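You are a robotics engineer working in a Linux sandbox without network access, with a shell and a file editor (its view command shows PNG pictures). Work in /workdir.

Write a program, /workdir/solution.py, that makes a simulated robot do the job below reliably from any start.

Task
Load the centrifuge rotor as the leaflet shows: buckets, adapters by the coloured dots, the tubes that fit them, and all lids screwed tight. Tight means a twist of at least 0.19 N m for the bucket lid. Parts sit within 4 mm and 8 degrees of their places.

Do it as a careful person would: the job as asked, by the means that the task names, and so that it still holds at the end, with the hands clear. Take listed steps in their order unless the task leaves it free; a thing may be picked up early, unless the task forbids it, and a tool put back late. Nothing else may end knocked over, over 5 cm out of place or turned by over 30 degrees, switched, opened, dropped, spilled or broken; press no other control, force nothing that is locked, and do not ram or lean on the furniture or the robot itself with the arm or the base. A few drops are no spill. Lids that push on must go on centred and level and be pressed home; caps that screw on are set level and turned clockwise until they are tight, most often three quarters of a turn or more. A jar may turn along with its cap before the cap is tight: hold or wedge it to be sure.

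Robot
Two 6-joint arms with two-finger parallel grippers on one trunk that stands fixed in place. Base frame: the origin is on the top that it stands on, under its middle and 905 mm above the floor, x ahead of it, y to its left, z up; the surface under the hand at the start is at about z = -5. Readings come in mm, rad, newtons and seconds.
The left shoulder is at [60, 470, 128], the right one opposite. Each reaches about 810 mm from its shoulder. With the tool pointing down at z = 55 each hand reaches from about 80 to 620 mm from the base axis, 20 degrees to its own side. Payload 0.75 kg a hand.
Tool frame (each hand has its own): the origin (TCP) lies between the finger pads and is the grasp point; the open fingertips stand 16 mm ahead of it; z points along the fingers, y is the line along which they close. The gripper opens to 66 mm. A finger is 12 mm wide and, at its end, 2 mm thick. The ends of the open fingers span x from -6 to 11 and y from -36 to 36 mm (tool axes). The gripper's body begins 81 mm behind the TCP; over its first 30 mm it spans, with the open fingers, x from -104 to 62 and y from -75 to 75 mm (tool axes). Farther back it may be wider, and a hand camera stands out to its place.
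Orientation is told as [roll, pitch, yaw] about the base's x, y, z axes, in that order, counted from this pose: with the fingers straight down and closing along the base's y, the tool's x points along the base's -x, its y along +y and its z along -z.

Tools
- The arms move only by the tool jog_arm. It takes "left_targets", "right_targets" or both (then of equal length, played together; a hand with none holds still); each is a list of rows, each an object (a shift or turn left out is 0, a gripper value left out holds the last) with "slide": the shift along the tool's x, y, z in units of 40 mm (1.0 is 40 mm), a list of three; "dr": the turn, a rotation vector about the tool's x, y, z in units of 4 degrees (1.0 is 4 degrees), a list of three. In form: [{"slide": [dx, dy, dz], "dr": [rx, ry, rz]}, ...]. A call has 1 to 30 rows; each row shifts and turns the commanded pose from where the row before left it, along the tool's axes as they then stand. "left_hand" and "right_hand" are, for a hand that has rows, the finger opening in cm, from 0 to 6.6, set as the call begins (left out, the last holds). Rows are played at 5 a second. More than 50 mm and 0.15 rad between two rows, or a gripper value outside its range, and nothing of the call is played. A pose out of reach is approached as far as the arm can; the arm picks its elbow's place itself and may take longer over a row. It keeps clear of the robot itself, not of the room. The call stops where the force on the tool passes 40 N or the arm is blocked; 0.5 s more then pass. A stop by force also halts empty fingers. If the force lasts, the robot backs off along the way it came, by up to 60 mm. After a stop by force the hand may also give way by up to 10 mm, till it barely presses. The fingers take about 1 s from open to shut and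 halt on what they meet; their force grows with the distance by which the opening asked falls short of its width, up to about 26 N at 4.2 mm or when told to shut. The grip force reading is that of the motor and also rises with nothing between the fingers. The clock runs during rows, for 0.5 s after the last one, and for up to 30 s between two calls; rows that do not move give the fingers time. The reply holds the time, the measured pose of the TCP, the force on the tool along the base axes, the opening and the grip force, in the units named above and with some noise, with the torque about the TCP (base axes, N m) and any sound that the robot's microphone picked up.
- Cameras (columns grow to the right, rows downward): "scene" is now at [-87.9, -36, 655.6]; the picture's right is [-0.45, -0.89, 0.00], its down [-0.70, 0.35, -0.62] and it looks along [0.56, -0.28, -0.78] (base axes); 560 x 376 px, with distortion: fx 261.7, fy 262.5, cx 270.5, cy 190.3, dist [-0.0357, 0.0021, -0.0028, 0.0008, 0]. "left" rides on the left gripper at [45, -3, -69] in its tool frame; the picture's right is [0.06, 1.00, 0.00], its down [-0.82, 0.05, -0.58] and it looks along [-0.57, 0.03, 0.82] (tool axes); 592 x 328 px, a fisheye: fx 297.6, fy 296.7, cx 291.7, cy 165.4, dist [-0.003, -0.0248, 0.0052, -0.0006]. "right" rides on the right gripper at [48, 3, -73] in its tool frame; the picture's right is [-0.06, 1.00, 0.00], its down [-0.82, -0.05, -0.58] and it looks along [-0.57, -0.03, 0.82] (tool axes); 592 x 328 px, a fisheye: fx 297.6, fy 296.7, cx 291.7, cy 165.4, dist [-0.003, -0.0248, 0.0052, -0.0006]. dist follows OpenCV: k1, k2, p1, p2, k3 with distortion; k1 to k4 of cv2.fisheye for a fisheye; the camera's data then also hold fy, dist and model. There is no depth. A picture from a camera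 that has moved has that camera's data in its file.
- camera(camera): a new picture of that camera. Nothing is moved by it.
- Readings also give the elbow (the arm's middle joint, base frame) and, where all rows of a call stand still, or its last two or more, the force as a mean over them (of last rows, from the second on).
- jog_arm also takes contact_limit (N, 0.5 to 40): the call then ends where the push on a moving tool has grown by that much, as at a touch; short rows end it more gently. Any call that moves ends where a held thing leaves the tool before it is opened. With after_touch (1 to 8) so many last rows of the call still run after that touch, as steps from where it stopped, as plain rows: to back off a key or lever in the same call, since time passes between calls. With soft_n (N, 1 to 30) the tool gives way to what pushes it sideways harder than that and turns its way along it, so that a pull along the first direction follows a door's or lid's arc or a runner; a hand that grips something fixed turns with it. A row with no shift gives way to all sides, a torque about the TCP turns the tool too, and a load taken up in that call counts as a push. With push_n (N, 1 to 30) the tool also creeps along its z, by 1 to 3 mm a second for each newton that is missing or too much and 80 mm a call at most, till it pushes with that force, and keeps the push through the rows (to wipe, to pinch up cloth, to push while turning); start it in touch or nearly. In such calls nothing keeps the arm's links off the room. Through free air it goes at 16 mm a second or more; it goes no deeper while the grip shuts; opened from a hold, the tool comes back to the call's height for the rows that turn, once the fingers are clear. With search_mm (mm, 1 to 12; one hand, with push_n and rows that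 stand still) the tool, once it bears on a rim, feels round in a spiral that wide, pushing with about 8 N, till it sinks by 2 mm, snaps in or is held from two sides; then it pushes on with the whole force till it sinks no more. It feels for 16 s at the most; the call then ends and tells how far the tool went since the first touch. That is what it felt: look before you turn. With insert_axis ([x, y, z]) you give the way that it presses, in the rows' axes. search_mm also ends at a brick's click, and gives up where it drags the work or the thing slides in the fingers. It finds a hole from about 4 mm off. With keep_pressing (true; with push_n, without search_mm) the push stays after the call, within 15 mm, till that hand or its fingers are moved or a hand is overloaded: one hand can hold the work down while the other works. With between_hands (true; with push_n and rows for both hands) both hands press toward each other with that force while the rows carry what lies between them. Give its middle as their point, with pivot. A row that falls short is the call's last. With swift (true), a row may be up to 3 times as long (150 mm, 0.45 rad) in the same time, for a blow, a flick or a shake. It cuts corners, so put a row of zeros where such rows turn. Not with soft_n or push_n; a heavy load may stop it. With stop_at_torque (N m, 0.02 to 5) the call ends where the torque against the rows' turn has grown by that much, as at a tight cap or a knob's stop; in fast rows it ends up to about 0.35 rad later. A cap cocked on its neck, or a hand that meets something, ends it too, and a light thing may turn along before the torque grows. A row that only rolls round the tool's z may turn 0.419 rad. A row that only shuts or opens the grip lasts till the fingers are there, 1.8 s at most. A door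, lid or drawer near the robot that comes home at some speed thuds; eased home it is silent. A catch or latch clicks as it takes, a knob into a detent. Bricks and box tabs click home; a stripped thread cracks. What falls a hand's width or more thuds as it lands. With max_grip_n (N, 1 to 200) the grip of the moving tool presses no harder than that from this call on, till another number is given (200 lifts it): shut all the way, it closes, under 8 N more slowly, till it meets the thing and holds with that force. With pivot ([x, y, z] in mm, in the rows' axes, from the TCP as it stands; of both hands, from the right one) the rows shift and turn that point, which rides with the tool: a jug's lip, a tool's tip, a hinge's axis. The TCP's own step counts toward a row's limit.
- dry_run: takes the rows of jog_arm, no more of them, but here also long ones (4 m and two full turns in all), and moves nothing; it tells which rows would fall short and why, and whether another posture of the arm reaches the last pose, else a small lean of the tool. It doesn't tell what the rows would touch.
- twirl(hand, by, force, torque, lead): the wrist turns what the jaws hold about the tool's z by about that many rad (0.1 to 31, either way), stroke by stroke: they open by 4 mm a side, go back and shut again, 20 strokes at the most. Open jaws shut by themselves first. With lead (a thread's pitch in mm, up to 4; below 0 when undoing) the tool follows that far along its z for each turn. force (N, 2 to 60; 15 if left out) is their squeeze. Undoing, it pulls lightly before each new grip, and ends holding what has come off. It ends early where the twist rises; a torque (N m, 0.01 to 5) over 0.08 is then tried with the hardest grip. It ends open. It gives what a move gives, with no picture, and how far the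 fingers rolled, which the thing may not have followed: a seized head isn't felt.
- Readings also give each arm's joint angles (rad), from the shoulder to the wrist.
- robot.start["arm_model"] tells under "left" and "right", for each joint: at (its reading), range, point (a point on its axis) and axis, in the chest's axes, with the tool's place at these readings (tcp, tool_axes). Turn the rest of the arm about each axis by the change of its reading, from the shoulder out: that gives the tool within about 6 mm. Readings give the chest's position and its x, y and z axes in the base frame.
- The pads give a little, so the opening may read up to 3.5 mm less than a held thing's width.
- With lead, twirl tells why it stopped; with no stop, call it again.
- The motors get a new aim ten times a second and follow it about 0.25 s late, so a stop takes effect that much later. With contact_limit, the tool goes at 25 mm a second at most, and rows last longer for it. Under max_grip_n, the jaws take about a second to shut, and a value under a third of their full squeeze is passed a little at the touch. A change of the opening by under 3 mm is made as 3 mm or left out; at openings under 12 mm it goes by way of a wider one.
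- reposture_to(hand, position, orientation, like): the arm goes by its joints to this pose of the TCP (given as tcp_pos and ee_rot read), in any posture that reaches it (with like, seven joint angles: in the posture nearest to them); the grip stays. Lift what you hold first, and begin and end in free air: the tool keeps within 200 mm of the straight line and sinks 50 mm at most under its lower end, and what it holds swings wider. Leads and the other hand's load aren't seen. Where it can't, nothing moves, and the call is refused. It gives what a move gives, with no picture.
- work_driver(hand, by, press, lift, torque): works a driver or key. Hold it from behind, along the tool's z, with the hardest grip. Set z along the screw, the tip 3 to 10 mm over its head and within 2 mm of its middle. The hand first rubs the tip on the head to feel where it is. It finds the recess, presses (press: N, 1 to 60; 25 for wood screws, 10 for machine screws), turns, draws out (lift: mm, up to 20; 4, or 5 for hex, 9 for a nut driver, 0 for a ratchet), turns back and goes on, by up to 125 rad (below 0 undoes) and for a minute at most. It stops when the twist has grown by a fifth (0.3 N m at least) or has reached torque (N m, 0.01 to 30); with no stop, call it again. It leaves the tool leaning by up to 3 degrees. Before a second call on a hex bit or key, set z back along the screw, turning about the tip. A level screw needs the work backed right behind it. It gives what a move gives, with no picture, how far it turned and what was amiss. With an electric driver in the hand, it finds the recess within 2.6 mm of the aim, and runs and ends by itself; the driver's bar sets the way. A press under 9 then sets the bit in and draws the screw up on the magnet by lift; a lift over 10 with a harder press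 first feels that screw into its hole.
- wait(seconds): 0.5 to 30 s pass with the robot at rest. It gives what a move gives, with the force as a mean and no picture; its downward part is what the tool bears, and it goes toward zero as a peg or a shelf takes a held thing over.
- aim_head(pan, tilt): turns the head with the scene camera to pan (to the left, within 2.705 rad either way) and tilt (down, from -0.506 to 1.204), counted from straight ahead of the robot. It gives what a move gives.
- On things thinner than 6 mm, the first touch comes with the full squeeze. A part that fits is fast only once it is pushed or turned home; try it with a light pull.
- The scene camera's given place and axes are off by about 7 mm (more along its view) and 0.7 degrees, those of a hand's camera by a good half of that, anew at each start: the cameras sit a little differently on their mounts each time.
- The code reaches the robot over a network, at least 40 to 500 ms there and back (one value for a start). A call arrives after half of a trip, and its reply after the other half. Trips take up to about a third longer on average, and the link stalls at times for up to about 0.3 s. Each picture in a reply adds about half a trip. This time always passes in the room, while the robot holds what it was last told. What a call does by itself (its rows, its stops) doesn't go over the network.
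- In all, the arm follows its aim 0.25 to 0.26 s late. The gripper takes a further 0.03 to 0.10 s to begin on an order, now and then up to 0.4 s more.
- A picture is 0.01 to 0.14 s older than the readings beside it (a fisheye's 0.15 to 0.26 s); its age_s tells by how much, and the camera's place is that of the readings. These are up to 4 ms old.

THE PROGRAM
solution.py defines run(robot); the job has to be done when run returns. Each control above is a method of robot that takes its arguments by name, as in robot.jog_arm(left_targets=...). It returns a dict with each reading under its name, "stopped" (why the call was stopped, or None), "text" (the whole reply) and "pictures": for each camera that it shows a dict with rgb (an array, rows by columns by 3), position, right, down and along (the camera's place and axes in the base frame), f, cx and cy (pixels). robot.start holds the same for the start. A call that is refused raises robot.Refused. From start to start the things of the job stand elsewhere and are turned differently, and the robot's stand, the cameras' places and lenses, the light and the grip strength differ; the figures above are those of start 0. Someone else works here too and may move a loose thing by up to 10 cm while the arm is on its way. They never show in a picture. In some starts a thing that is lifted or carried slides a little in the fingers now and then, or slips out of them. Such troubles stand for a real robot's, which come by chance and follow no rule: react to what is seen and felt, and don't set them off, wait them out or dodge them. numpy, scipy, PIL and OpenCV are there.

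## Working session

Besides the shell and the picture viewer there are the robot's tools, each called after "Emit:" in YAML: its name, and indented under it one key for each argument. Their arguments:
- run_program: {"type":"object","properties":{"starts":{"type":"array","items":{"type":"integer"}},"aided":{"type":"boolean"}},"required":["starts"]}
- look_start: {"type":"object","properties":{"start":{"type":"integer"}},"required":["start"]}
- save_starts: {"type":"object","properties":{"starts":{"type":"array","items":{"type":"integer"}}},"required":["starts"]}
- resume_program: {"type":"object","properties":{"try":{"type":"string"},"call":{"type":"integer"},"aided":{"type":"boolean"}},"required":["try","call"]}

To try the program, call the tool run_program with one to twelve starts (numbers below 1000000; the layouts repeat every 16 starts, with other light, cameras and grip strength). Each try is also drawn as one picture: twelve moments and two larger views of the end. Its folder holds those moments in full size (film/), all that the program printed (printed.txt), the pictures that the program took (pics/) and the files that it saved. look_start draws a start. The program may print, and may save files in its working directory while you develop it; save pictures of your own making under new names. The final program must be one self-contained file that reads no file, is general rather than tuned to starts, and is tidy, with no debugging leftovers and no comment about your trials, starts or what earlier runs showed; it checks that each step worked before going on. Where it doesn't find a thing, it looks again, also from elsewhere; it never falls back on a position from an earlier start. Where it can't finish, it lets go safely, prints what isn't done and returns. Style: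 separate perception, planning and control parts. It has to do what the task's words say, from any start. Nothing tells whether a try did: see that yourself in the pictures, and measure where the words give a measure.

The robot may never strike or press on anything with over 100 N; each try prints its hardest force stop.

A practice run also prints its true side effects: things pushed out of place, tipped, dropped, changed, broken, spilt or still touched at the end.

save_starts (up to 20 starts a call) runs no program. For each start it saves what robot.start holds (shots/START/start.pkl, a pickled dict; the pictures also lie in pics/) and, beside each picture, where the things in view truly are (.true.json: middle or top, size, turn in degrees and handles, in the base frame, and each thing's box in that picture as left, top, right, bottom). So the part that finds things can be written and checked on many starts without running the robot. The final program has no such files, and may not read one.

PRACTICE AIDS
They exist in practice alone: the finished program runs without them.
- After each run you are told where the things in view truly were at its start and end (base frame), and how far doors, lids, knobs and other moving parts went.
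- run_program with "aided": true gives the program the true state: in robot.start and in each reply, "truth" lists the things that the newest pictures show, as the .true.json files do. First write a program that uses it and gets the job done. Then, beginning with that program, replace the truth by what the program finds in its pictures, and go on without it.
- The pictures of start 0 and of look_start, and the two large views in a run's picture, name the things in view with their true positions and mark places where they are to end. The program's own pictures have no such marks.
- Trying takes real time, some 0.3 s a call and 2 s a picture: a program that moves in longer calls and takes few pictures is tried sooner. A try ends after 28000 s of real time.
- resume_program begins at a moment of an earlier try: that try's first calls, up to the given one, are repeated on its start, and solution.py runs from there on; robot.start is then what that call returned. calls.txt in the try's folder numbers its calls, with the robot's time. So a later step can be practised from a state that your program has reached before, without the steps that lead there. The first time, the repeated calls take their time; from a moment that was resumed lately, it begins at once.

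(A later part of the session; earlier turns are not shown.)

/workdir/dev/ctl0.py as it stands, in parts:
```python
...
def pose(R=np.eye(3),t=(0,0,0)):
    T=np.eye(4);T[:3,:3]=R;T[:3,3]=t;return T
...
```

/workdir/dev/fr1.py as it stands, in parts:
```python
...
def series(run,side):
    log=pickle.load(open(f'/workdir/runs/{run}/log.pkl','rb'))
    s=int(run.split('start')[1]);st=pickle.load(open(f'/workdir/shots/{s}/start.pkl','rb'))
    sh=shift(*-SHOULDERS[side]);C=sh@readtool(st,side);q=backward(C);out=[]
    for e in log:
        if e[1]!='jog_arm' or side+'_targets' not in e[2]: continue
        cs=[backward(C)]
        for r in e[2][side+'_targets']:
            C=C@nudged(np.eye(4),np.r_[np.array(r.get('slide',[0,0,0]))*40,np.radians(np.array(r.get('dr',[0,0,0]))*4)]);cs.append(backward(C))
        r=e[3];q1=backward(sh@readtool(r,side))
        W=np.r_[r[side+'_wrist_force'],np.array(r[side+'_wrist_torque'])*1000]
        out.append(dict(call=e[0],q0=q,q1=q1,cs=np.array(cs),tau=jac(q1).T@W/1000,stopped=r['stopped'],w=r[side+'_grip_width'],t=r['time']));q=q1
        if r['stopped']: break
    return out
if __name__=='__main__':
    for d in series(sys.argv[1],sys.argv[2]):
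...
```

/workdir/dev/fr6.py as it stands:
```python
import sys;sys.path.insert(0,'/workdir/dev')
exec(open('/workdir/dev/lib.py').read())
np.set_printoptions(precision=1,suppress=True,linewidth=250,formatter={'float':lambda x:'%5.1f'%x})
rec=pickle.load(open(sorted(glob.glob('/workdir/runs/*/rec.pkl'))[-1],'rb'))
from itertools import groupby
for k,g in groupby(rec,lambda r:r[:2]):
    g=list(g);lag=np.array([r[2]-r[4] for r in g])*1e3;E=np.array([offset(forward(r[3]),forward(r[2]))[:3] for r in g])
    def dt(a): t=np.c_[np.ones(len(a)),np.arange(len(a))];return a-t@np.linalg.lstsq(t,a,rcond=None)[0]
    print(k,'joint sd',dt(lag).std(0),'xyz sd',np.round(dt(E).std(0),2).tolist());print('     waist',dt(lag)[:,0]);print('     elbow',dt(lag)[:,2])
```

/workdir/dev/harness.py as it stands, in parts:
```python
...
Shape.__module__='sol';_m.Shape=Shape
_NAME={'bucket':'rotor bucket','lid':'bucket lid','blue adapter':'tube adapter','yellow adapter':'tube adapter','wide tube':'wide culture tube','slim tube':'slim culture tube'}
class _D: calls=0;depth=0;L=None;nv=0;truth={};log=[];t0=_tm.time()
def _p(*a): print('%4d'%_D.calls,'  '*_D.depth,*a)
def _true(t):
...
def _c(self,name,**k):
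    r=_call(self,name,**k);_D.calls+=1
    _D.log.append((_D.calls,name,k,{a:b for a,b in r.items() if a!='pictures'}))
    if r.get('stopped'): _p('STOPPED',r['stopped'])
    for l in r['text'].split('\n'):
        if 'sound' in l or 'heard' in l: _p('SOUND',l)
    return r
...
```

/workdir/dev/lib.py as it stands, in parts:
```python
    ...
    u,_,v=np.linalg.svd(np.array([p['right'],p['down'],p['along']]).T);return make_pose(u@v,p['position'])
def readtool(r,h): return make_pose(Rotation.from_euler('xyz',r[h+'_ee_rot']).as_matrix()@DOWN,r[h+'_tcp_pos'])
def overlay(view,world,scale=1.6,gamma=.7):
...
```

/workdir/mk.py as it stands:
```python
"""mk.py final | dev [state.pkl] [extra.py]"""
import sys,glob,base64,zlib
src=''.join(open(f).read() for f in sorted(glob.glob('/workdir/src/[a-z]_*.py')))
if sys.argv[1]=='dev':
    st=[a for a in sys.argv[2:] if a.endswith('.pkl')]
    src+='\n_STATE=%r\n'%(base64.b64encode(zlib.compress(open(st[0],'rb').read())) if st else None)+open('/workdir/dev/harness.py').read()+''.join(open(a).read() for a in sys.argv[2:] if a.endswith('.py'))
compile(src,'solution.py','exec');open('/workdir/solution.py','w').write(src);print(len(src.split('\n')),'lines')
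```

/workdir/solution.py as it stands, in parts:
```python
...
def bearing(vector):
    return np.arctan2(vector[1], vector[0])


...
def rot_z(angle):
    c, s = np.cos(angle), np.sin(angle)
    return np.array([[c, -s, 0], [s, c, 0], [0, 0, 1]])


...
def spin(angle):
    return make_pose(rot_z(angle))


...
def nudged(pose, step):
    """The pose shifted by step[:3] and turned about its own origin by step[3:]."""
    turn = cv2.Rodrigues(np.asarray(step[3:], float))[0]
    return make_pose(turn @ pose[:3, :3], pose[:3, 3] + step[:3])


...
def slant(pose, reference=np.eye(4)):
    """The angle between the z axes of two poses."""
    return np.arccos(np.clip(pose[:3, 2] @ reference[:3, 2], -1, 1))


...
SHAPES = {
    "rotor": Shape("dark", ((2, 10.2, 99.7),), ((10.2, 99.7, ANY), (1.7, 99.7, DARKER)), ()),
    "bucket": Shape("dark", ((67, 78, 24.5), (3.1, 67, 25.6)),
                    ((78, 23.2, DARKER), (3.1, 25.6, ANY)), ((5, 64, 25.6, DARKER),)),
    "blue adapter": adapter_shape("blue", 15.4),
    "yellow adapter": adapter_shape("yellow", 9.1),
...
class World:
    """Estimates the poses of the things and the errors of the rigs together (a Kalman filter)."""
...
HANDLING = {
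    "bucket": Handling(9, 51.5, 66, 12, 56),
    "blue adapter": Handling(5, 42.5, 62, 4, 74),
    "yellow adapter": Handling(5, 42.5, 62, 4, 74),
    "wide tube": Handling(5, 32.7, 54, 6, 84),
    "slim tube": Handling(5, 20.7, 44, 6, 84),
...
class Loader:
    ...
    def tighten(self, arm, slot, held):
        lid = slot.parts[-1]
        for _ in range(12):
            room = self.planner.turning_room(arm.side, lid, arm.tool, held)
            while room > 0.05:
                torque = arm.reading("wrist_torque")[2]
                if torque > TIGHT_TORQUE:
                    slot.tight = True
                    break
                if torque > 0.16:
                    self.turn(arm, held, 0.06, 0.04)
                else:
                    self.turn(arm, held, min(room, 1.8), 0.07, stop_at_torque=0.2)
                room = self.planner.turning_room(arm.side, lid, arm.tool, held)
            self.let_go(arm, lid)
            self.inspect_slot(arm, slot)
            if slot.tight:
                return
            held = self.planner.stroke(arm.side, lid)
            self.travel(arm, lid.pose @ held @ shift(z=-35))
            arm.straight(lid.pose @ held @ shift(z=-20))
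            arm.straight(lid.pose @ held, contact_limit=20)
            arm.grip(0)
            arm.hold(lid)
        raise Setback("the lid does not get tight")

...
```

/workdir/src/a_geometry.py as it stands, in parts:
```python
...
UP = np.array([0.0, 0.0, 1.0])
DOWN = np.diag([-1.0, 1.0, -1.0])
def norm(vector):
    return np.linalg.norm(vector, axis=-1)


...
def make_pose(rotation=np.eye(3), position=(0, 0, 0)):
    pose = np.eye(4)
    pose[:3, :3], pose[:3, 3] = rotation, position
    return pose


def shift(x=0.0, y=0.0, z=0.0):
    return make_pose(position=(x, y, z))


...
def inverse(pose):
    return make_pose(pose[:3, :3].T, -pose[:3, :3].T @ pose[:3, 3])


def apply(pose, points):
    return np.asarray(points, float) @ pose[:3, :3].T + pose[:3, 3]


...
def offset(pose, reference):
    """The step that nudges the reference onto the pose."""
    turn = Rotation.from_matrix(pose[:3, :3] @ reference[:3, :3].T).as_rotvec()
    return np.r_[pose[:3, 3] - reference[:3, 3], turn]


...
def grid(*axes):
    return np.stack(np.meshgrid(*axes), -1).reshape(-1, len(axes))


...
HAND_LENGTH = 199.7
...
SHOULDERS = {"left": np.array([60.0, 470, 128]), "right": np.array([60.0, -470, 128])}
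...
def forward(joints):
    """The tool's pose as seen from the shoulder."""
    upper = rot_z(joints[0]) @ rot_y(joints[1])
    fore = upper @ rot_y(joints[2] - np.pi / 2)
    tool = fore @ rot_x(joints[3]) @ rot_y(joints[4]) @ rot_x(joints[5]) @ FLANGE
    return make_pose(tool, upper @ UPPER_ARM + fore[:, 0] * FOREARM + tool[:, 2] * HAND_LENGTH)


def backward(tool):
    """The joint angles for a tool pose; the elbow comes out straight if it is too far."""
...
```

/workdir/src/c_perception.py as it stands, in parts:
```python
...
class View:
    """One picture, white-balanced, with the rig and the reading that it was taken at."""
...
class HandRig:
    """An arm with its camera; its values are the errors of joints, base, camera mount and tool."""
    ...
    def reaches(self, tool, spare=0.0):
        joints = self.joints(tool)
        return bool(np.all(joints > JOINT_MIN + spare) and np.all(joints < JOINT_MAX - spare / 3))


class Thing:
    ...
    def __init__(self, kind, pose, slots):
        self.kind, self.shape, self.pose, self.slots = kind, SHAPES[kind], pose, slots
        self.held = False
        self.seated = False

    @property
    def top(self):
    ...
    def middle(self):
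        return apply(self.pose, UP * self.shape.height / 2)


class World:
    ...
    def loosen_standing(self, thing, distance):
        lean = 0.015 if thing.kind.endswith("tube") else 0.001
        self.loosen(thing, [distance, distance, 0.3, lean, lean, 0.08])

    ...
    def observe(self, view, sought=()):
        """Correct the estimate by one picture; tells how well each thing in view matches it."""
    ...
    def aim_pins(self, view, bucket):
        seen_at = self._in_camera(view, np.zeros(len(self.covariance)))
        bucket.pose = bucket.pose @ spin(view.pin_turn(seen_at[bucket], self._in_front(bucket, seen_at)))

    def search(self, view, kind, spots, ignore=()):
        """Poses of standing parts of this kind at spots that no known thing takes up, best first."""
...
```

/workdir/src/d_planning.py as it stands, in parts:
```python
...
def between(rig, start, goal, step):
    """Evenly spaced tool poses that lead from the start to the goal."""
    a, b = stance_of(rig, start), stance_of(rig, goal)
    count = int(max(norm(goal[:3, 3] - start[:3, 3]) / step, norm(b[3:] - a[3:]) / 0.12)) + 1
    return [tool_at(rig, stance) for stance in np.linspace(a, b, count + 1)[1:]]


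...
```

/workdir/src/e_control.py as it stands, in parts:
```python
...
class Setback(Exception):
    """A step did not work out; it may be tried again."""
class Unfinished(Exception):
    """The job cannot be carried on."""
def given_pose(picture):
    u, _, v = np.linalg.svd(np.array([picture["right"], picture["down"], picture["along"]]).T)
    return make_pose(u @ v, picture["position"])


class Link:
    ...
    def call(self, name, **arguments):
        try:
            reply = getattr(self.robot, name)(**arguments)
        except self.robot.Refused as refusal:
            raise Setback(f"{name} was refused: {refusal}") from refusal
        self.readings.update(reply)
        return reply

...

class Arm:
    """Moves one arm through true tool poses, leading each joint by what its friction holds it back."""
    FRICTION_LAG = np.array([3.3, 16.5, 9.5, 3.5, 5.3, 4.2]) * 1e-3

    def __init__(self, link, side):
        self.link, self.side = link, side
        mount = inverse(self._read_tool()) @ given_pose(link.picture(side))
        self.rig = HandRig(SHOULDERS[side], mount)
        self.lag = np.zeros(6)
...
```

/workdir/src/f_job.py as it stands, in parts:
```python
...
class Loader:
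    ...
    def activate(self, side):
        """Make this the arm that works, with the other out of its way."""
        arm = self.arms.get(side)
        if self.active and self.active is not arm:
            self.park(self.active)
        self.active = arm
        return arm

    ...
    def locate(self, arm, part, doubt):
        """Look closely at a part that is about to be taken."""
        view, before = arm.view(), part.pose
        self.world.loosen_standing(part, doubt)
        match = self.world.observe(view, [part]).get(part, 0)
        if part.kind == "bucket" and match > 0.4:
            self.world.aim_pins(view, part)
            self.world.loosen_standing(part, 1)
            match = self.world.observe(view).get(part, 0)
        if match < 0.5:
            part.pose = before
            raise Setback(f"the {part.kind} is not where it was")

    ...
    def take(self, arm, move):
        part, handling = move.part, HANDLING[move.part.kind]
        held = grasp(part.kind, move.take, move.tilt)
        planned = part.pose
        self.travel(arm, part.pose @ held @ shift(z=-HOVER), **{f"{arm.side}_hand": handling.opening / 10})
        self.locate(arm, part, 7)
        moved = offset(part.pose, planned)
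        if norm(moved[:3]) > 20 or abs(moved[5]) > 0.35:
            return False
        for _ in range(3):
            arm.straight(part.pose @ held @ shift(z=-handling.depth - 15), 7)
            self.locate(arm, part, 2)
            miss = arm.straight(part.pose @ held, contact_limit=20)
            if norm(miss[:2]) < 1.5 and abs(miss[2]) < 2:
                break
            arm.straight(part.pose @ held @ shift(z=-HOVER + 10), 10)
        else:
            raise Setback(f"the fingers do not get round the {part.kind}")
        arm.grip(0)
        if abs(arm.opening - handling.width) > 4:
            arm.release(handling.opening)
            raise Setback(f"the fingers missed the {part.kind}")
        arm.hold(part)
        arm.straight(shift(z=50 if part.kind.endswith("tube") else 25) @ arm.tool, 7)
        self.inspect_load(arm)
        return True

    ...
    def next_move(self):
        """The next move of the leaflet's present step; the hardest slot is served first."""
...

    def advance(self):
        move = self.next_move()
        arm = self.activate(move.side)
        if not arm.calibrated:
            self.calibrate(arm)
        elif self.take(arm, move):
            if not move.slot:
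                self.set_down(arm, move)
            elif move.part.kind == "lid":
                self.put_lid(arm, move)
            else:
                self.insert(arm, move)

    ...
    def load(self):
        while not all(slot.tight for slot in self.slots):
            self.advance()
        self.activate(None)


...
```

```bash
cd /workdir && python3 dev/fr6.py
```

```text
((310, -270, 300), 'plain') joint sd [  1.4   1.9   2.5   2.1   2.8   2.0] xyz sd [0.33, 0.29, 0.44]
     waist [  0.4  -1.5  -1.4  -1.0   1.8   1.1   2.4   1.1  -1.9   0.4   0.1  -1.5]
     elbow [  1.2  -2.6  -1.8   2.7  -1.1   1.6   1.3  -2.7   1.4   0.5   4.3  -4.9]
((310, -270, 300), 'hold') joint sd [  1.4   1.7   2.1   1.6   1.6   1.4] xyz sd [0.31, 0.39, 0.51]
     waist [  1.4  -0.6  -1.6  -1.4   1.2   1.4  -0.6   1.6   0.2  -2.2  -1.3   1.8]
     elbow [  0.5  -0.5  -0.5   0.9  -1.7   1.2  -1.2  -0.9   0.5   4.2   2.0  -4.4]
((310, -270, 300), 'kick') joint sd [  0.9   1.1   1.9   1.9   1.5   2.5] xyz sd [0.43, 0.28, 0.48]
     waist [ -0.1   0.8  -0.0   0.8   0.0  -0.6  -1.1  -2.0   1.2   0.0   0.2   0.8]
     elbow [ -0.9  -1.5   1.4   3.1   0.2   1.9  -2.3  -2.6  -2.9   1.1   2.3   0.1]
((310, -270, 300), 'tiny') joint sd [  1.4   1.7   1.6   1.8   1.8   1.5] xyz sd [0.23, 0.34, 0.59]
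     waist [ -0.7  -0.2   0.2  -1.1  -0.6   0.1   1.0   1.6   3.1  -0.4  -0.7  -2.5]
     elbow [ -2.3  -1.2  -0.0   1.9   2.9   1.9   1.1  -2.3  -1.3   0.1  -0.8   0.1]
((310, -270, 300), 'tinykick') joint sd [  1.3   0.9   1.2   1.2   1.7   1.6] xyz sd [0.22, 0.26, 0.46]
     waist [  1.3   2.0  -0.8  -0.7  -0.0  -1.2  -1.9  -0.8  -1.0   0.0   1.1   2.0]
     elbow [  0.1   0.7   0.6   0.9  -2.4  -1.1   1.0  -0.8   1.5  -1.7  -0.2   1.4]
((310, -270, 300), 'big') joint sd [  0.6   1.4   0.9   1.7   1.6   2.3] xyz sd [0.22, 0.3, 0.32]
     waist [  0.3  -1.2   0.8   0.6  -0.5  -0.2   0.1]
     elbow [ -1.0   0.9   0.1  -0.0   1.2  -1.6   0.3]
((400, -130, 240), 'plain') joint sd [  1.4   2.9   3.9   2.2   3.2   1.8] xyz sd [0.25, 0.41, 0.96]
     waist [ -0.0   2.2  -2.4   0.5  -0.1   1.5  -2.0  -0.9  -1.1   2.1   0.6  -0.3]
     elbow [ -4.1   2.8   6.8  -4.7  -0.5   1.4   4.2  -7.2  -2.2  -0.2   3.4   0.3]
((400, -130, 240), 'hold') joint sd [  1.0   3.3   3.3   1.5   2.9   1.4] xyz sd [0.33, 0.43, 1.02]
     waist [ -0.9  -0.8   1.1   1.1  -1.3   1.0   1.0   0.1  -1.3   1.0  -1.2   0.2]
     elbow [  2.1   4.1  -5.7   2.4  -3.7  -2.7   3.0   1.8  -0.6  -4.2  -1.0   4.7]
((400, -130, 240), 'kick') joint sd [  1.0   1.7   2.9   1.5   2.2   1.8] xyz sd [0.28, 0.31, 0.74]
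     waist [ -0.4   0.7   0.8  -0.0  -2.4  -1.0   1.2   1.7  -0.4   0.1   0.2  -0.6]
     elbow [  1.4   3.7  -2.4  -1.8   0.9   3.1  -6.7  -0.3  -1.7  -0.6   0.7   3.8]
((400, -130, 240), 'tiny') joint sd [  1.1   2.2   1.0   1.8   2.0   1.3] xyz sd [0.45, 0.34, 0.92]
     waist [  1.1   0.7  -1.4  -0.6  -1.3   0.4  -0.4   0.1   0.9   1.7   0.8  -2.0]
     elbow [  0.8  -1.2   1.2   1.0  -0.6   0.5  -1.5  -1.5  -0.4  -0.2   0.6   1.2]
((400, -130, 240), 'tinykick') joint sd [  0.8   1.6   2.0   0.9   2.3   1.2] xyz sd [0.38, 0.4, 0.65]
     waist [  0.1   1.0  -0.3   0.5  -1.7  -0.8  -0.4   1.1   0.2   0.7   0.0  -0.4]
     elbow [ -2.6  -0.2   1.7   3.7   2.8  -2.1  -2.1  -1.7  -1.0   0.0   0.3   1.3]
((400, -130, 240), 'big') joint sd [  1.3   3.4   6.3   1.6   5.3   2.3] xyz sd [0.45, 0.29, 0.97]
     waist [  1.3  -1.8  -0.6   0.2   0.5   1.8  -1.4]
     elbow [ -7.6  -1.3   6.0  10.5   2.4  -8.1  -1.9]
```

```bash
cd /workdir && python3 - <<'EOF'
import re
p='src/e_control.py';s=open(p).read()
a=s.index('class Arm:')
s=s[:a]+'''def joint_give(joints):
    """How far the joints sag from their command, and how far friction holds them back from it."""
    load = (norm(apply(forward(joints), -UP * HAND_LENGTH / 2)[:2]) - 120) / 300
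    return (np.array([0, 20 * load, 7, 0, 0, 0]) * 1e-3,
            np.array([2.8, 9 + 10 * load, 7.5, 3.2, 4.3, 3.4]) * 1e-3)


def command_for(joints, drag):
    """The command that holds the joints here; drag tells which way it pulls each, from -1 to 1."""
    sag, band = joint_give(joints)
    return joints - sag + drag * band


def rows_between(start, end):
    """Rows that take the commanded joint angles from the start to the end."""
    step = offset(inverse(forward(start)) @ forward(end), np.eye(4))
    if norm(step[:3]) > 45 or norm(step[3:]) > 0.145:
        return rows_between(start, (start + end) / 2) + rows_between((start + end) / 2, end)
    return [{"slide": (step[:3] / 40).tolist(), "dr": (np.degrees(step[3:]) / 4).tolist()}]


class Arm:
    """Moves one arm through true tool poses, leading each joint by its sag and friction."""
    LEAST_STEP = np.array([1.0, 2.0, 1.2, 1.5, 1.2, 2.5]) * 1e-3

    def __init__(self, link, side):
        self.link, self.side = link, side
        mount = inverse(self._read_tool()) @ given_pose(link.picture(side))
        self.rig = HandRig(SHOULDERS[side], mount)
        self.drag = np.zeros(6)
        self.load = None
        self.calibrated = False

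    def reading(self, name):
        return np.array(self.link.readings[f"{self.side}_{name}"], float)

    def _read_tool(self):
        rotation = Rotation.from_euler("xyz", self.reading("ee_rot")).as_matrix() @ DOWN
        return make_pose(rotation, self.reading("tcp_pos"))

    @property
    def joints(self):
        return backward(shift(*-self.rig.shoulder) @ self._read_tool())

    @property
    def tool(self):
        return self.rig.tool(self.joints)

    @property
    def opening(self):
        return float(self.reading("grip_width"))

    def view(self):
        return View(self.link.picture(self.side), self.rig, self.joints, self.opening)

    def _jog(self, rows, **options):
        """Play the rows; tells why the robot stopped early, if it did."""
        for first in range(0, len(rows), 30):
            before = self.tool
            reply = self.link.call("jog_arm", **{f"{self.side}_targets": rows[first:first + 30]}, **options)
            if self.load:
                self.load.pose = self.tool @ inverse(before) @ self.load.pose
            if reply["stopped"]:
                return reply["stopped"]
        return None

    def attempt(self, poses, touching=False, **options):
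        """Follow the poses; tells why the robot stopped early, if it did."""
        start = aim = self.joints
        path = np.array([self.rig.joints(pose) for pose in poses])
        commands, drag = [command_for(start, self.drag)], np.clip(self.drag, -0.5, 0.5)
        for index, joints in enumerate(path):
            ahead = path[index:] - aim
            far = np.abs(ahead) > self.LEAST_STEP
            drag = np.where(far.any(0), np.sign(ahead[far.argmax(0), range(6)]), drag)
            aim = np.where((np.abs(drag) == 1) & ((joints - aim) * drag > 0), joints, aim)
            commands.append(command_for(aim, drag))
        rows = [row for pair in zip(commands, commands[1:]) for row in rows_between(*pair)]
        stopped = self._jog(rows + [{}, {}], **options)
        sag, band = joint_give(self.joints)
        self.drag = ((self.joints if stopped else commands[-1]) - self.joints + sag) / band
        if not (touching or stopped):
            moved = np.abs(self.joints - start) > 2 * self.LEAST_STEP
            self.drag = np.clip(np.where(moved, (self.drag + drag) / 2, self.drag), -1.1, 1.1)
        return stopped

    def follow(self, poses, **options):
        stopped = self.attempt(poses, **options)
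        if stopped:
            raise Setback(f"the {self.side} arm stopped: {stopped}")

    def straight(self, goal, step=5.0, **options):
        """Go straight to the goal; gives the step by which the tool misses it."""
        if not self.rig.reaches(goal, -0.1):
            raise Setback(f"the {self.side} arm does not reach that far")
        self.follow(between(self.rig, self.tool, goal, step), **options)
        return offset(self.tool, goal)

    def settle(self, goal, sideways, upward):
        """Go to the goal and correct the rest till it is within these bounds; tells whether it is."""
        for _ in range(4):
            miss = self.straight(goal)
            if norm(miss[:2]) < sideways and abs(miss[2]) < upward:
                return True
            if norm(miss[:3]) > 9:
                break
        return False

    def grip(self, opening):
        self._jog([{}], **{f"{self.side}_hand": opening / 10})

    def hold(self, part):
        self.load, part.held = part, True

    def release(self, opening):
        if self.load:
            self.load.held, self.load = False, None
        self.grip(opening)


'''
open(p,'w').write(s)
p='src/f_job.py';s=open(p).read()
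a=s.index("        for _ in range(3):\n            arm.straight(part.pose @ held @ shift(z=-handling.depth - 15), 7)");b=s.index("        arm.grip(0)\n        if abs(arm.opening - handling.width)")
s=s[:a]+'''        arm.straight(part.pose @ held @ shift(z=-handling.depth - 17), 7)
        self.locate(arm, part, 2)
        if not arm.settle(part.pose @ held, 1.8, 1.8):
            raise Setback(f"the fingers do not get round the {part.kind}")
'''+s[b:]
s=s.replace(", contact_limit=20","")
s=s.replace('''            part.pose = before
''','''            part.pose, part.lost = before, True
''')
s=s.replace('''    def advance(self):
        move = self.next_move()
''','''    def find_again(self, part):
        self.activate(None)
        picture = self.link.picture("scene")
        view = View(picture, self.head, given_pose(picture))
        spots = part.middle[:2] + grid(np.arange(-160, 160, 4), np.arange(-160, 160, 4))
        poses = self.world.search(view, part.kind, spots, [part])
        if not poses:
            raise Unfinished(f"a {part.kind} is not found")
        part.pose, part.lost = poses[0], False
        self.world.loosen_standing(part, 5)
        self.world.observe(view)
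        if part.kind == "bucket":
            self.world.aim_pins(view, part)

    def recover(self):
        arm = self.active
        if arm.load:
            raise Unfinished("holding")
        arm.straight(arm.tool @ shift(z=-40), 8)

    def advance(self):
        for part in self.world.things:
            if part.lost:
                self.find_again(part)
        move = self.next_move()
''')
s=s.replace('''        while not all(slot.tight for slot in self.slots):
            self.advance()
''','''        setbacks = 0
        while not all(slot.tight for slot in self.slots):
            try:
                self.advance()
            except Setback:
                setbacks += 1
                if setbacks > 5:
                    raise
                self.recover()
''')
open(p,'w').write(s)
p='src/c_perception.py';s=open(p).read()
s=s.replace("        self.seated = False\n","        self.seated = False\n        self.lost = False\n")
open(p,'w').write(s)
# quieter replies: the log goes to a file
p='dev/harness.py';s=open(p).read()
s=s.replace("def _p(*a): print('%4d'%_D.calls,'  '*_D.depth,*a)","""_LOG=open('trace.txt','w',buffering=1)
def _p(*a):
    print('%4d'%_D.calls,'  '*_D.depth,*a,file=_LOG)
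    if a[0] in('STOPPED','SOUND','SETBACK','NOTE'): print(_D.calls,*[str(x)[:110] for x in a])""")
open(p,'w').write(s)
EOF
python3 mk.py dev
```

```text
1588 lines
```

Emit:
run_program:
  starts: [0,3,5,6]
  aided: true

```text
start 0: the program ran to its end; ended at 5 s after 3 calls; force stops 0; side effects: none; picture: runs/012_start0/film.png
truly, at the start (base frame, mm): rotor bucket middle [300.0, -81.0, 38.0], turned 5.0 degrees; tube adapter middle [268.0, -420.0, 44.0], turned -85.0 degrees; wide culture tube middle [249.0, -592.0, 60.0], turned -85.0 degrees; rotor bucket middle [292.0, 19.0, 38.0], turned 5.0 degrees; tube adapter middle [358.0, -412.0, 44.0], turned -85.0 degrees; slim culture tube middle [311.0, -587.0, 60.0], turned -85.0 degrees; rotor bucket middle [390.0, -73.0, 38.0], turned 5.0 degrees; tube adapter middle [364.0, -492.0, 44.0], turned -85.0 degrees; wide culture tube middle [434.0, -577.0, 60.0], turned -85.0 degrees; rotor bucket middle [382.0, 26.0, 38.0], turned 5.0 degrees; tube adapter middle [274.0, -499.0, 44.0], turned -85.0 degrees; slim culture tube middle [372.0, -582.0, 60.0], turned -85.0 degrees; bucket lid middle [211.0, -88.0, 30.0], turned -85.0 degrees; bucket lid middle [203.0, 7.0, 30.0], turned -85.0 degrees; bucket lid middle [240.0, 105.0, 30.0], turned -85.0 degrees; bucket lid middle [330.0, 112.0, 30.0], turned -85.0 degrees
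truly, at the end (base frame, mm): rotor bucket middle [300.0, -81.0, 38.0], turned 5.0 degrees; tube adapter middle [268.0, -420.0, 44.0], turned -85.0 degrees; wide culture tube middle [249.0, -592.0, 60.0], turned -85.0 degrees; rotor bucket middle [292.0, 19.0, 38.0], turned 5.0 degrees; tube adapter middle [358.0, -412.0, 44.0], turned -85.0 degrees; slim culture tube middle [311.0, -587.0, 60.0], turned -85.0 degrees; rotor bucket middle [390.0, -73.0, 38.0], turned 5.0 degrees; tube adapter middle [364.0, -492.0, 44.0], turned -85.0 degrees; wide culture tube middle [434.0, -577.0, 60.0], turned -85.0 degrees; rotor bucket middle [382.0, 26.0, 38.0], turned 5.0 degrees; tube adapter middle [274.0, -499.0, 44.0], turned -85.0 degrees; slim culture tube middle [372.0, -582.0, 60.0], turned -85.0 degrees; bucket lid middle [211.0, -88.0, 30.0], turned -85.0 degrees; bucket lid middle [203.0, 7.0, 30.0], turned -85.0 degrees; bucket lid middle [240.0, 105.0, 30.0], turned -85.0 degrees; bucket lid middle [330.0, 112.0, 30.0], turned -85.0 degrees
Traceback (most recent call last):
  File "solution.py", line 1585, in run
    try: _run(robot)
         ~~~~^^^^^^^
  File "solution.py", line 1508, in run
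    loader.prepare()
    ~~~~~~~~~~~~~~^^
  File "solution.py", line 1568, in g
    r=f(self,*a,**k)
  File "solution.py", line 1489, in prepare
    self.park(arm)
    ~~~~~~~~~^^^^^
  File "solution.py", line 1225, in park
    self.travel(arm, self.planner.resting_pose(arm.side, -0.3, 295))
    ~~~~~~~~~~~^^^^^^^^^^^^^^^^^^^^^^^^^^^^^^^^^^^^^^^^^^^^^^^^^^^^^
  File "solution.py", line 1222, in travel
    arm.follow(route, **options)
    ~~~~~~~~~~^^^^^^^^^^^^^^^^^^
  File "solution.py", line 1153, in follow
    stopped = self.attempt(poses, **options)
  File "solution.py", line 1557, in _a
    r=_at(self,poses,**k);e=offset(self.tool,poses[-1]);_D.log.append((_D.calls,'ctl',self.side,[self.rig.joints(p) for p in poses],self.joints,self.lag))
                                                                                                                                                ^^^^^^^^
AttributeError: 'Arm' object has no attribute 'lag'

calls 3 wall 4

start 3: the program ran to its end; ended at 5 s after 3 calls; force stops 0; side effects: none; picture: runs/012_start3/film.png
truly, at the start (base frame, mm): rotor bucket middle [311.0, -169.0, 42.0], turned 7.0 degrees; tube adapter middle [294.0, -509.0, 48.0], turned -83.0 degrees; wide culture tube middle [282.0, -682.0, 65.0], turned -83.0 degrees; rotor bucket middle [298.0, -70.0, 42.0], turned 7.0 degrees; tube adapter middle [383.0, -498.0, 48.0], turned -83.0 degrees; slim culture tube middle [344.0, -674.0, 65.0], turned -83.0 degrees; rotor bucket middle [400.0, -158.0, 42.0], turned 7.0 degrees; tube adapter middle [393.0, -577.0, 48.0], turned -83.0 degrees; wide culture tube middle [467.0, -658.0, 65.0], turned -83.0 degrees; rotor bucket middle [388.0, -59.0, 42.0], turned 7.0 degrees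; tube adapter middle [304.0, -588.0, 48.0], turned -83.0 degrees; slim culture tube middle [405.0, -666.0, 65.0], turned -83.0 degrees; bucket lid middle [222.0, -180.0, 34.0], turned -83.0 degrees; bucket lid middle [210.0, -86.0, 34.0], turned -83.0 degrees; bucket lid middle [242.0, 14.0, 34.0], turned -83.0 degrees; bucket lid middle [332.0, 25.0, 34.0], turned -83.0 degrees
truly, at the end (base frame, mm): rotor bucket middle [311.0, -169.0, 42.0], turned 7.0 degrees; tube adapter middle [294.0, -509.0, 48.0], turned -83.0 degrees; wide culture tube middle [282.0, -682.0, 65.0], turned -83.0 degrees; rotor bucket middle [298.0, -70.0, 42.0], turned 7.0 degrees; tube adapter middle [383.0, -498.0, 48.0], turned -83.0 degrees; slim culture tube middle [344.0, -674.0, 65.0], turned -83.0 degrees; rotor bucket middle [400.0, -158.0, 42.0], turned 7.0 degrees; tube adapter middle [393.0, -577.0, 48.0], turned -83.0 degrees; wide culture tube middle [467.0, -658.0, 65.0], turned -83.0 degrees; rotor bucket middle [388.0, -59.0, 42.0], turned 7.0 degrees; tube adapter middle [304.0, -588.0, 48.0], turned -83.0 degrees; slim culture tube middle [405.0, -666.0, 65.0], turned -83.0 degrees; bucket lid middle [222.0, -180.0, 34.0], turned -83.0 degrees; bucket lid middle [210.0, -86.0, 34.0], turned -83.0 degrees; bucket lid middle [242.0, 14.0, 34.0], turned -83.0 degrees; bucket lid middle [332.0, 25.0, 34.0], turned -83.0 degrees
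Traceback (most recent call last):
  File "solution.py", line 1585, in run
    try: _run(robot)
         ~~~~^^^^^^^
  File "solution.py", line 1508, in run
    loader.prepare()
    ~~~~~~~~~~~~~~^^
  File "solution.py", line 1568, in g
    r=f(self,*a,**k)
  File "solution.py", line 1489, in prepare
    self.park(arm)
    ~~~~~~~~~^^^^^
  File "solution.py", line 1225, in park
    self.travel(arm, self.planner.resting_pose(arm.side, -0.3, 295))
    ~~~~~~~~~~~^^^^^^^^^^^^^^^^^^^^^^^^^^^^^^^^^^^^^^^^^^^^^^^^^^^^^
  File "solution.py", line 1222, in travel
    arm.follow(route, **options)
    ~~~~~~~~~~^^^^^^^^^^^^^^^^^^
  File "solution.py", line 1153, in follow
    stopped = self.attempt(poses, **options)
  File "solution.py", line 1557, in _a
    r=_at(self,poses,**k);e=offset(self.tool,poses[-1]);_D.log.append((_D.calls,'ctl',self.side,[self.rig.joints(p) for p in poses],self.joints,self.lag))
                                                                                                                                                ^^^^^^^^
AttributeError: 'Arm' object has no attribute 'lag'

calls 3 wall 4

start 5: the program ran to its end; ended at 3 s after 3 calls; force stops 0; side effects: none; picture: runs/012_start5/film.png
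truly, at the start (base frame, mm): rotor bucket middle [317.0, 118.0, 36.0], turned 4.0 degrees; tube adapter middle [282.0, -221.0, 42.0], turned -86.0 degrees; wide culture tube middle [262.0, -393.0, 58.0], turned -86.0 degrees; rotor bucket middle [309.0, 218.0, 36.0], turned 4.0 degrees; tube adapter middle [372.0, -214.0, 42.0], turned -86.0 degrees; slim culture tube middle [324.0, -388.0, 58.0], turned -86.0 degrees; rotor bucket middle [407.0, 125.0, 36.0], turned 4.0 degrees; tube adapter middle [378.0, -294.0, 42.0], turned -86.0 degrees; wide culture tube middle [448.0, -379.0, 58.0], turned -86.0 degrees; rotor bucket middle [399.0, 224.0, 36.0], turned 4.0 degrees; tube adapter middle [288.0, -301.0, 42.0], turned -86.0 degrees; slim culture tube middle [386.0, -383.0, 58.0], turned -86.0 degrees; bucket lid middle [227.0, 111.0, 28.0], turned -86.0 degrees; bucket lid middle [220.0, 206.0, 28.0], turned -86.0 degrees; bucket lid middle [258.0, 304.0, 28.0], turned -86.0 degrees; bucket lid middle [348.0, 311.0, 28.0], turned -86.0 degrees
truly, at the end (base frame, mm): rotor bucket middle [317.0, 118.0, 36.0], turned 4.0 degrees; tube adapter middle [282.0, -221.0, 42.0], turned -86.0 degrees; wide culture tube middle [262.0, -393.0, 58.0], turned -86.0 degrees; rotor bucket middle [309.0, 218.0, 36.0], turned 4.0 degrees; tube adapter middle [372.0, -214.0, 42.0], turned -86.0 degrees; slim culture tube middle [324.0, -388.0, 58.0], turned -86.0 degrees; rotor bucket middle [407.0, 125.0, 36.0], turned 4.0 degrees; tube adapter middle [378.0, -294.0, 42.0], turned -86.0 degrees; wide culture tube middle [448.0, -379.0, 58.0], turned -86.0 degrees; rotor bucket middle [399.0, 224.0, 36.0], turned 4.0 degrees; tube adapter middle [288.0, -301.0, 42.0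], turned -86.0 degrees; slim culture tube middle [386.0, -383.0, 58.0], turned -86.0 degrees; bucket lid middle [227.0, 111.0, 28.0], turned -86.0 degrees; bucket lid middle [220.0, 206.0, 28.0], turned -86.0 degrees; bucket lid middle [258.0, 304.0, 28.0], turned -86.0 degrees; bucket lid middle [348.0, 311.0, 28.0], turned -86.0 degrees
Traceback (most recent call last):
  File "solution.py", line 1585, in run
    try: _run(robot)
         ~~~~^^^^^^^
  File "solution.py", line 1508, in run
    loader.prepare()
    ~~~~~~~~~~~~~~^^
  File "solution.py", line 1568, in g
    r=f(self,*a,**k)
  File "solution.py", line 1489, in prepare
    self.park(arm)
    ~~~~~~~~~^^^^^
  File "solution.py", line 1225, in park
    self.travel(arm, self.planner.resting_pose(arm.side, -0.3, 295))
    ~~~~~~~~~~~^^^^^^^^^^^^^^^^^^^^^^^^^^^^^^^^^^^^^^^^^^^^^^^^^^^^^
  File "solution.py", line 1222, in travel
    arm.follow(route, **options)
    ~~~~~~~~~~^^^^^^^^^^^^^^^^^^
  File "solution.py", line 1153, in follow
    stopped = self.attempt(poses, **options)
  File "solution.py", line 1557, in _a
    r=_at(self,poses,**k);e=offset(self.tool,poses[-1]);_D.log.append((_D.calls,'ctl',self.side,[self.rig.joints(p) for p in poses],self.joints,self.lag))
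                                                                                                                                                ^^^^^^^^
AttributeError: 'Arm' object has no attribute 'lag'

calls 3 wall 3

start 6: the program ran to its end; ended at 2 s after 3 calls; force stops 0; side effects: none; picture: runs/012_start6/film.png
truly, at the start (base frame, mm): rotor bucket middle [329.0, 213.0, 35.0], turned -8.0 degrees; tube adapter middle [224.0, -111.0, 41.0], turned -98.0 degrees; wide culture tube middle [169.0, -275.0, 57.0], turned -98.0 degrees; rotor bucket middle [342.0, 312.0, 35.0], turned -8.0 degrees; tube adapter middle [314.0, -123.0, 41.0], turned -98.0 degrees; slim culture tube middle [230.0, -283.0, 57.0], turned -98.0 degrees; rotor bucket middle [418.0, 201.0, 35.0], turned -8.0 degrees; tube adapter middle [303.0, -202.0, 41.0], turned -98.0 degrees; wide culture tube middle [353.0, -300.0, 57.0], turned -98.0 degrees; rotor bucket middle [431.0, 300.0, 35.0], turned -8.0 degrees; tube adapter middle [214.0, -190.0, 41.0], turned -98.0 degrees; slim culture tube middle [292.0, -292.0, 57.0], turned -98.0 degrees; bucket lid middle [240.0, 225.0, 27.0], turned -98.0 degrees; bucket lid middle [252.0, 319.0, 27.0], turned -98.0 degrees; bucket lid middle [310.0, 407.0, 27.0], turned -98.0 degrees; bucket lid middle [399.0, 395.0, 27.0], turned -98.0 degrees
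truly, at the end (base frame, mm): rotor bucket middle [329.0, 213.0, 35.0], turned -8.0 degrees; tube adapter middle [224.0, -111.0, 41.0], turned -98.0 degrees; wide culture tube middle [169.0, -275.0, 57.0], turned -98.0 degrees; rotor bucket middle [342.0, 312.0, 35.0], turned -8.0 degrees; tube adapter middle [314.0, -123.0, 41.0], turned -98.0 degrees; slim culture tube middle [230.0, -283.0, 57.0], turned -98.0 degrees; rotor bucket middle [418.0, 201.0, 35.0], turned -8.0 degrees; tube adapter middle [303.0, -202.0, 41.0], turned -98.0 degrees; wide culture tube middle [353.0, -300.0, 57.0], turned -98.0 degrees; rotor bucket middle [431.0, 300.0, 35.0], turned -8.0 degrees; tube adapter middle [214.0, -190.0, 41.0], turned -98.0 degrees; slim culture tube middle [292.0, -292.0, 57.0], turned -98.0 degrees; bucket lid middle [240.0, 225.0, 27.0], turned -98.0 degrees; bucket lid middle [252.0, 319.0, 27.0], turned -98.0 degrees; bucket lid middle [310.0, 407.0, 27.0], turned -98.0 degrees; bucket lid middle [399.0, 395.0, 27.0], turned -98.0 degrees
Traceback (most recent call last):
  File "solution.py", line 1585, in run
    try: _run(robot)
         ~~~~^^^^^^^
  File "solution.py", line 1508, in run
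    loader.prepare()
    ~~~~~~~~~~~~~~^^
  File "solution.py", line 1568, in g
    r=f(self,*a,**k)
  File "solution.py", line 1489, in prepare
    self.park(arm)
    ~~~~~~~~~^^^^^
  File "solution.py", line 1225, in park
    self.travel(arm, self.planner.resting_pose(arm.side, -0.3, 295))
    ~~~~~~~~~~~^^^^^^^^^^^^^^^^^^^^^^^^^^^^^^^^^^^^^^^^^^^^^^^^^^^^^
  File "solution.py", line 1222, in travel
    arm.follow(route, **options)
    ~~~~~~~~~~^^^^^^^^^^^^^^^^^^
  File "solution.py", line 1153, in follow
    stopped = self.attempt(poses, **options)
  File "solution.py", line 1557, in _a
    r=_at(self,poses,**k);e=offset(self.tool,poses[-1]);_D.log.append((_D.calls,'ctl',self.side,[self.rig.joints(p) for p in poses],self.joints,self.lag))
                                                                                                                                                ^^^^^^^^
AttributeError: 'Arm' object has no attribute 'lag'

calls 3 wall 3
```

```bash
cd /workdir && sed -i 's/self.joints,self.lag))/self.joints,self.drag))/' dev/harness.py && cat > dev/mock.py <<'EOF'
"""mock.py START... : kinematic stand-in for the robot, with perfect perception; runs solution.py (dev build)"""
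import sys,os,pickle,json,glob,time
import numpy as np
def one(start,events):
    d=f'/tmp/mock{start}';os.makedirs(d,exist_ok=True);os.chdir(d)
    import types;M=types.ModuleType('solm');sys.modules['solm']=M;G=M.__dict__
    exec(compile(open('/workdir/solution.py').read(),'solution.py','exec'),G);globals().update({k:v for k,v in G.items() if not k.startswith('__')})
    st=pickle.load(open(f'/workdir/shots/{start}/start.pkl','rb'));rng=np.random.default_rng(start)
    cache=f'/tmp/mock{start}/truth.pkl'
    if not os.path.exists(cache):
        T=json.load(open(glob.glob(f'/workdir/shots/{start}/pics/*scene*.true.json')[0]));T=T if isinstance(T,list) else T['things']
        b=[t for t in T if t['name']=='rotor bucket'];yaw=np.radians(b[0]['yaw']);yaw=(yaw+np.pi/4)%(np.pi/2)-np.pi/4
        LAY=[('bucket',0,170),('bucket',90,170),('bucket',0,270),('bucket',90,270),('lid',-90,170),('lid',-90,265),('lid',-45,360),('lid',45,360),('blue adapter',-61,-165),('yellow adapter',29,-165),('blue adapter',29,-245),('yellow adapter',-61,-245),('wide tube',-93,-335),('slim tube',-31,-335),('slim tube',31,-335),('wide tube',93,-335)]
        P=np.array([t['centre'][:2] for t in T if t['name'] in('rotor bucket','bucket lid','tube adapter')]);L=np.array([(rot_z(yaw)@[u,v,0])[:2] for _,u,v in LAY])
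        c=min((P[0]-l for l in L),key=lambda c:norm(P[:,None]-(L+c)).min(1).sum())
        pickle.dump([('rotor',make_pose(rot_z(yaw+np.pi/4),(*c,0)))]+[(k,make_pose(rot_z(yaw),(*(c+l),4*k.endswith('tube')))) for (k,_,_),l in zip(LAY,L)],open(cache,'wb'))
    class B: pass
    bodies=[]
    for k,p in pickle.load(open(cache,'rb')): b=B();b.kind,b.pose,b.turn=k,p,0;bodies.append(b)
    rotor=bodies[0]
    def floor(b,pose):
        if slant(pose)>0.5: return -1e9
        z=4*b.kind.endswith('tube')
        if norm(pose[:2,3]-rotor.pose[:2,3])<90: z={'bucket':12,'lid':85.5-3*b.turn/2/np.pi}.get(b.kind,16 if 'adapter' in b.kind else 22)
        return z
    class R:
        class Refused(Exception): pass
        def __init__(s):
            s.start=st;s.r={k:v for k,v in st.items() if k not in('pictures','truth')};s.q={};s.C={};s.held={};s.t=0;s.n=0
            for h in SHOULDERS:
                s.q[h]=backward(shift(*-SHOULDERS[h])@make_pose(Rotation.from_euler('xyz',st[h+'_ee_rot']).as_matrix()@DOWN,st[h+'_tcp_pos']));s.C[h]=forward(command_for(s.q[h],0));s.held[h]=None
        def tool(s,h): return shift(*SHOULDERS[h])@forward(s.q[h])
        def reply(s,stopped=None):
            s.n+=1
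            if s.n in events: events[s.n](s,bodies)
            for h in SHOULDERS:
                T=s.tool(h);s.r[h+'_tcp_pos']=T[:3,3].round(1);s.r[h+'_ee_rot']=Rotation.from_matrix(T[:3,:3]@DOWN).as_euler('xyz').round(3)
            s.r.update(time=s.t,stopped=stopped,text='');return dict(s.r)
        def camera(s,camera): s.n+=1;return dict(pictures={camera:st['pictures'][camera]},text='',stopped=None)
        def aim_head(s,pan,tilt): return s.reply()
        def wait(s,seconds): return s.reply()
        def jog_arm(s,**k):
            h='left' if 'left_targets' in k else 'right';rows=k[h+'_targets'];assert 1<=len(rows)<=30;json.dumps(k);s.t+=.7+.2*len(rows);stop=None
            if h+'_hand' in k:
                w=k[h+'_hand']*10;assert 0<=w<=66.01;b=s.held[h] and s.held[h][0]
                if b and w>HANDLING[b.kind].width:
                    s.held[h]=None
                    if slant(b.pose)<.5: b.pose=make_pose(rot_z(bearing(b.pose[:,0])),(*b.pose[:2,3],floor(b,b.pose)))
                elif not b:
                    for b in bodies[1:]:
                        p=apply(inverse(b.pose)@s.tool(h),[2,0,9])
                        if w<HANDLING[b.kind].width and norm(p[:2])<9 and 0<p[2]<SHAPES[b.kind].height and (not s.held[h] or HANDLING[b.kind].width>HANDLING[s.held[h][0].kind].width): s.held[h]=(b,inverse(s.tool(h))@b.pose)
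                s.r[h+'_grip_width']=HANDLING[s.held[h][0].kind].width if s.held[h] else w
            tq=0
            for r in rows:
                step=np.r_[np.array(r.get('slide',[0,0,0]))*40,np.radians(np.array(r.get('dr',[0,0,0]))*4)]
                if norm(step[:3])>50 or norm(step[3:])>.15: raise s.Refused('row too long')
                s.C[h]=s.C[h]@nudged(np.eye(4),step);sag,band=joint_give(s.q[h]);c=backward(s.C[h])+sag
                s.q[h]=np.clip(s.q[h],c-band*1.05,c+band*1.05)
                if s.held[h]:
                    b,rel=s.held[h];p=s.tool(h)@rel
                    if b.kind=='lid' and floor(b,p)>50 and p[2,3]<floor(b,p)+1.5: b.turn=min(b.turn-offset(p,b.pose)[5],9.45)
                    if p[2,3]<floor(b,p): s.q[h]=backward(shift(z=floor(b,p)-p[2,3])@forward(s.q[h]));p=s.tool(h)@rel
                    b.pose=p;tq0=s.r[h+'_wrist_torque'][2];tq=max(b.turn-8.85,0)*.8+.04
                    if tq-tq0>k.get('stop_at_torque',9): stop='torque';s.C[h]=forward(s.q[h]);break
            s.r[h+'_wrist_torque']=[0,0,tq];return s.reply(stop)
    robot=R()
    def vinit(self,picture,rig,reading,opening=None): self.rig,self.reading=rig,reading
    def observe(self,view,sought=()):
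        out={}
        for t in self.things:
            b=min((b for b in bodies if b.kind==t.kind),key=lambda b:norm(b.pose[:3,3]-t.pose[:3,3]));ok=norm(b.pose[:3,3]-t.pose[:3,3])<20 and slant(b.pose,t.pose)<.4
            out[t]=.9 if ok else .05
            if ok: t.pose=b.pose if t.kind in('rotor',) or (t.kind=='bucket' and t.pose[:3,0]@b.pose[:3,0]>0) else b.pose@spin(np.pi if t.kind=='bucket' else bearing((inverse(b.pose)@t.pose)[:,0]))
        return out
    def search(self,view,kind,spots,ignore=(),**k): return [b.pose for b in bodies if b.kind==kind and not any(t.kind==kind and t not in ignore and not t.lost and norm(t.pose[:3,3]-b.pose[:3,3])<15 for t in self.things)]
    View.__init__=vinit;World.observe=observe;World.search=search;World.aim_pins=lambda *a:None
    class NP: dump=staticmethod(lambda *a:None)
    G['_pk']=NP
    t0=time.time();G['run'](robot)
    print('start',start,'robot s %.0f'%robot.t,'cpu %.0f'%(time.time()-t0),'in rotor',sum(norm(b.pose[:2,3]-rotor.pose[:2,3])<90 for b in bodies[1:]),'turns',[round(float(b.turn),2) for b in bodies if b.kind=='lid'])
if __name__=='__main__':
    for s in sys.argv[1:]: one(int(s),{})
EOF
python3 mk.py dev && python3 dev/mock.py 0 && grep -c . /tmp/mock0/trace.txt && grep 'take' /tmp/mock0/trace.txt | cut -c1-90
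```

```text
1588 lines
299 STOPPED torque
335 STOPPED torque
385 STOPPED torque
435 STOPPED torque
calls 442 wall 18
start 0 robot s 825 cpu 18 in rotor 16 turns [9.26, 9.23, 9.25, 9.23]
439
  29    > take right bucket tilt 0 cost 0.02 slot 2
  49    > take right bucket tilt 0 cost 0.02 slot 0
  69    > take right bucket tilt 0 cost 0.05 slot 3
  89    > take right bucket tilt 10 cost 0.11 slot 1
 109    > take right blue adapter tilt 0 cost 0.00 slot 0
 129    > take right blue adapter tilt 0 cost 0.00 slot 2
 149    > take right yellow adapter tilt 0 cost 0.00 slot 3
 169    > take right yellow adapter tilt 0 cost 0.00 slot 1
 189    > take right wide tube tilt 0 cost 0.01 slot 0
 209    > take right wide tube tilt 0 cost 0.01 slot 2
 229    > take right slim tube tilt 0 cost 0.00 slot 3
 249    > take right slim tube tilt 0 cost 0.00 slot 1
 269    > take right lid tilt 0 cost 0.00 slot 3
 304    > take right lid tilt 0 cost 0.00 slot 0
 340    > take right lid tilt 15 cost 1.00 slot [217.1 -52.2]
 355    > take right lid tilt 0 cost 0.00 slot 1
 390    > take right lid tilt 25 cost 1.34 slot [247.1 -67.2]
 405    > take right lid tilt 0 cost 0.00 slot 2
```

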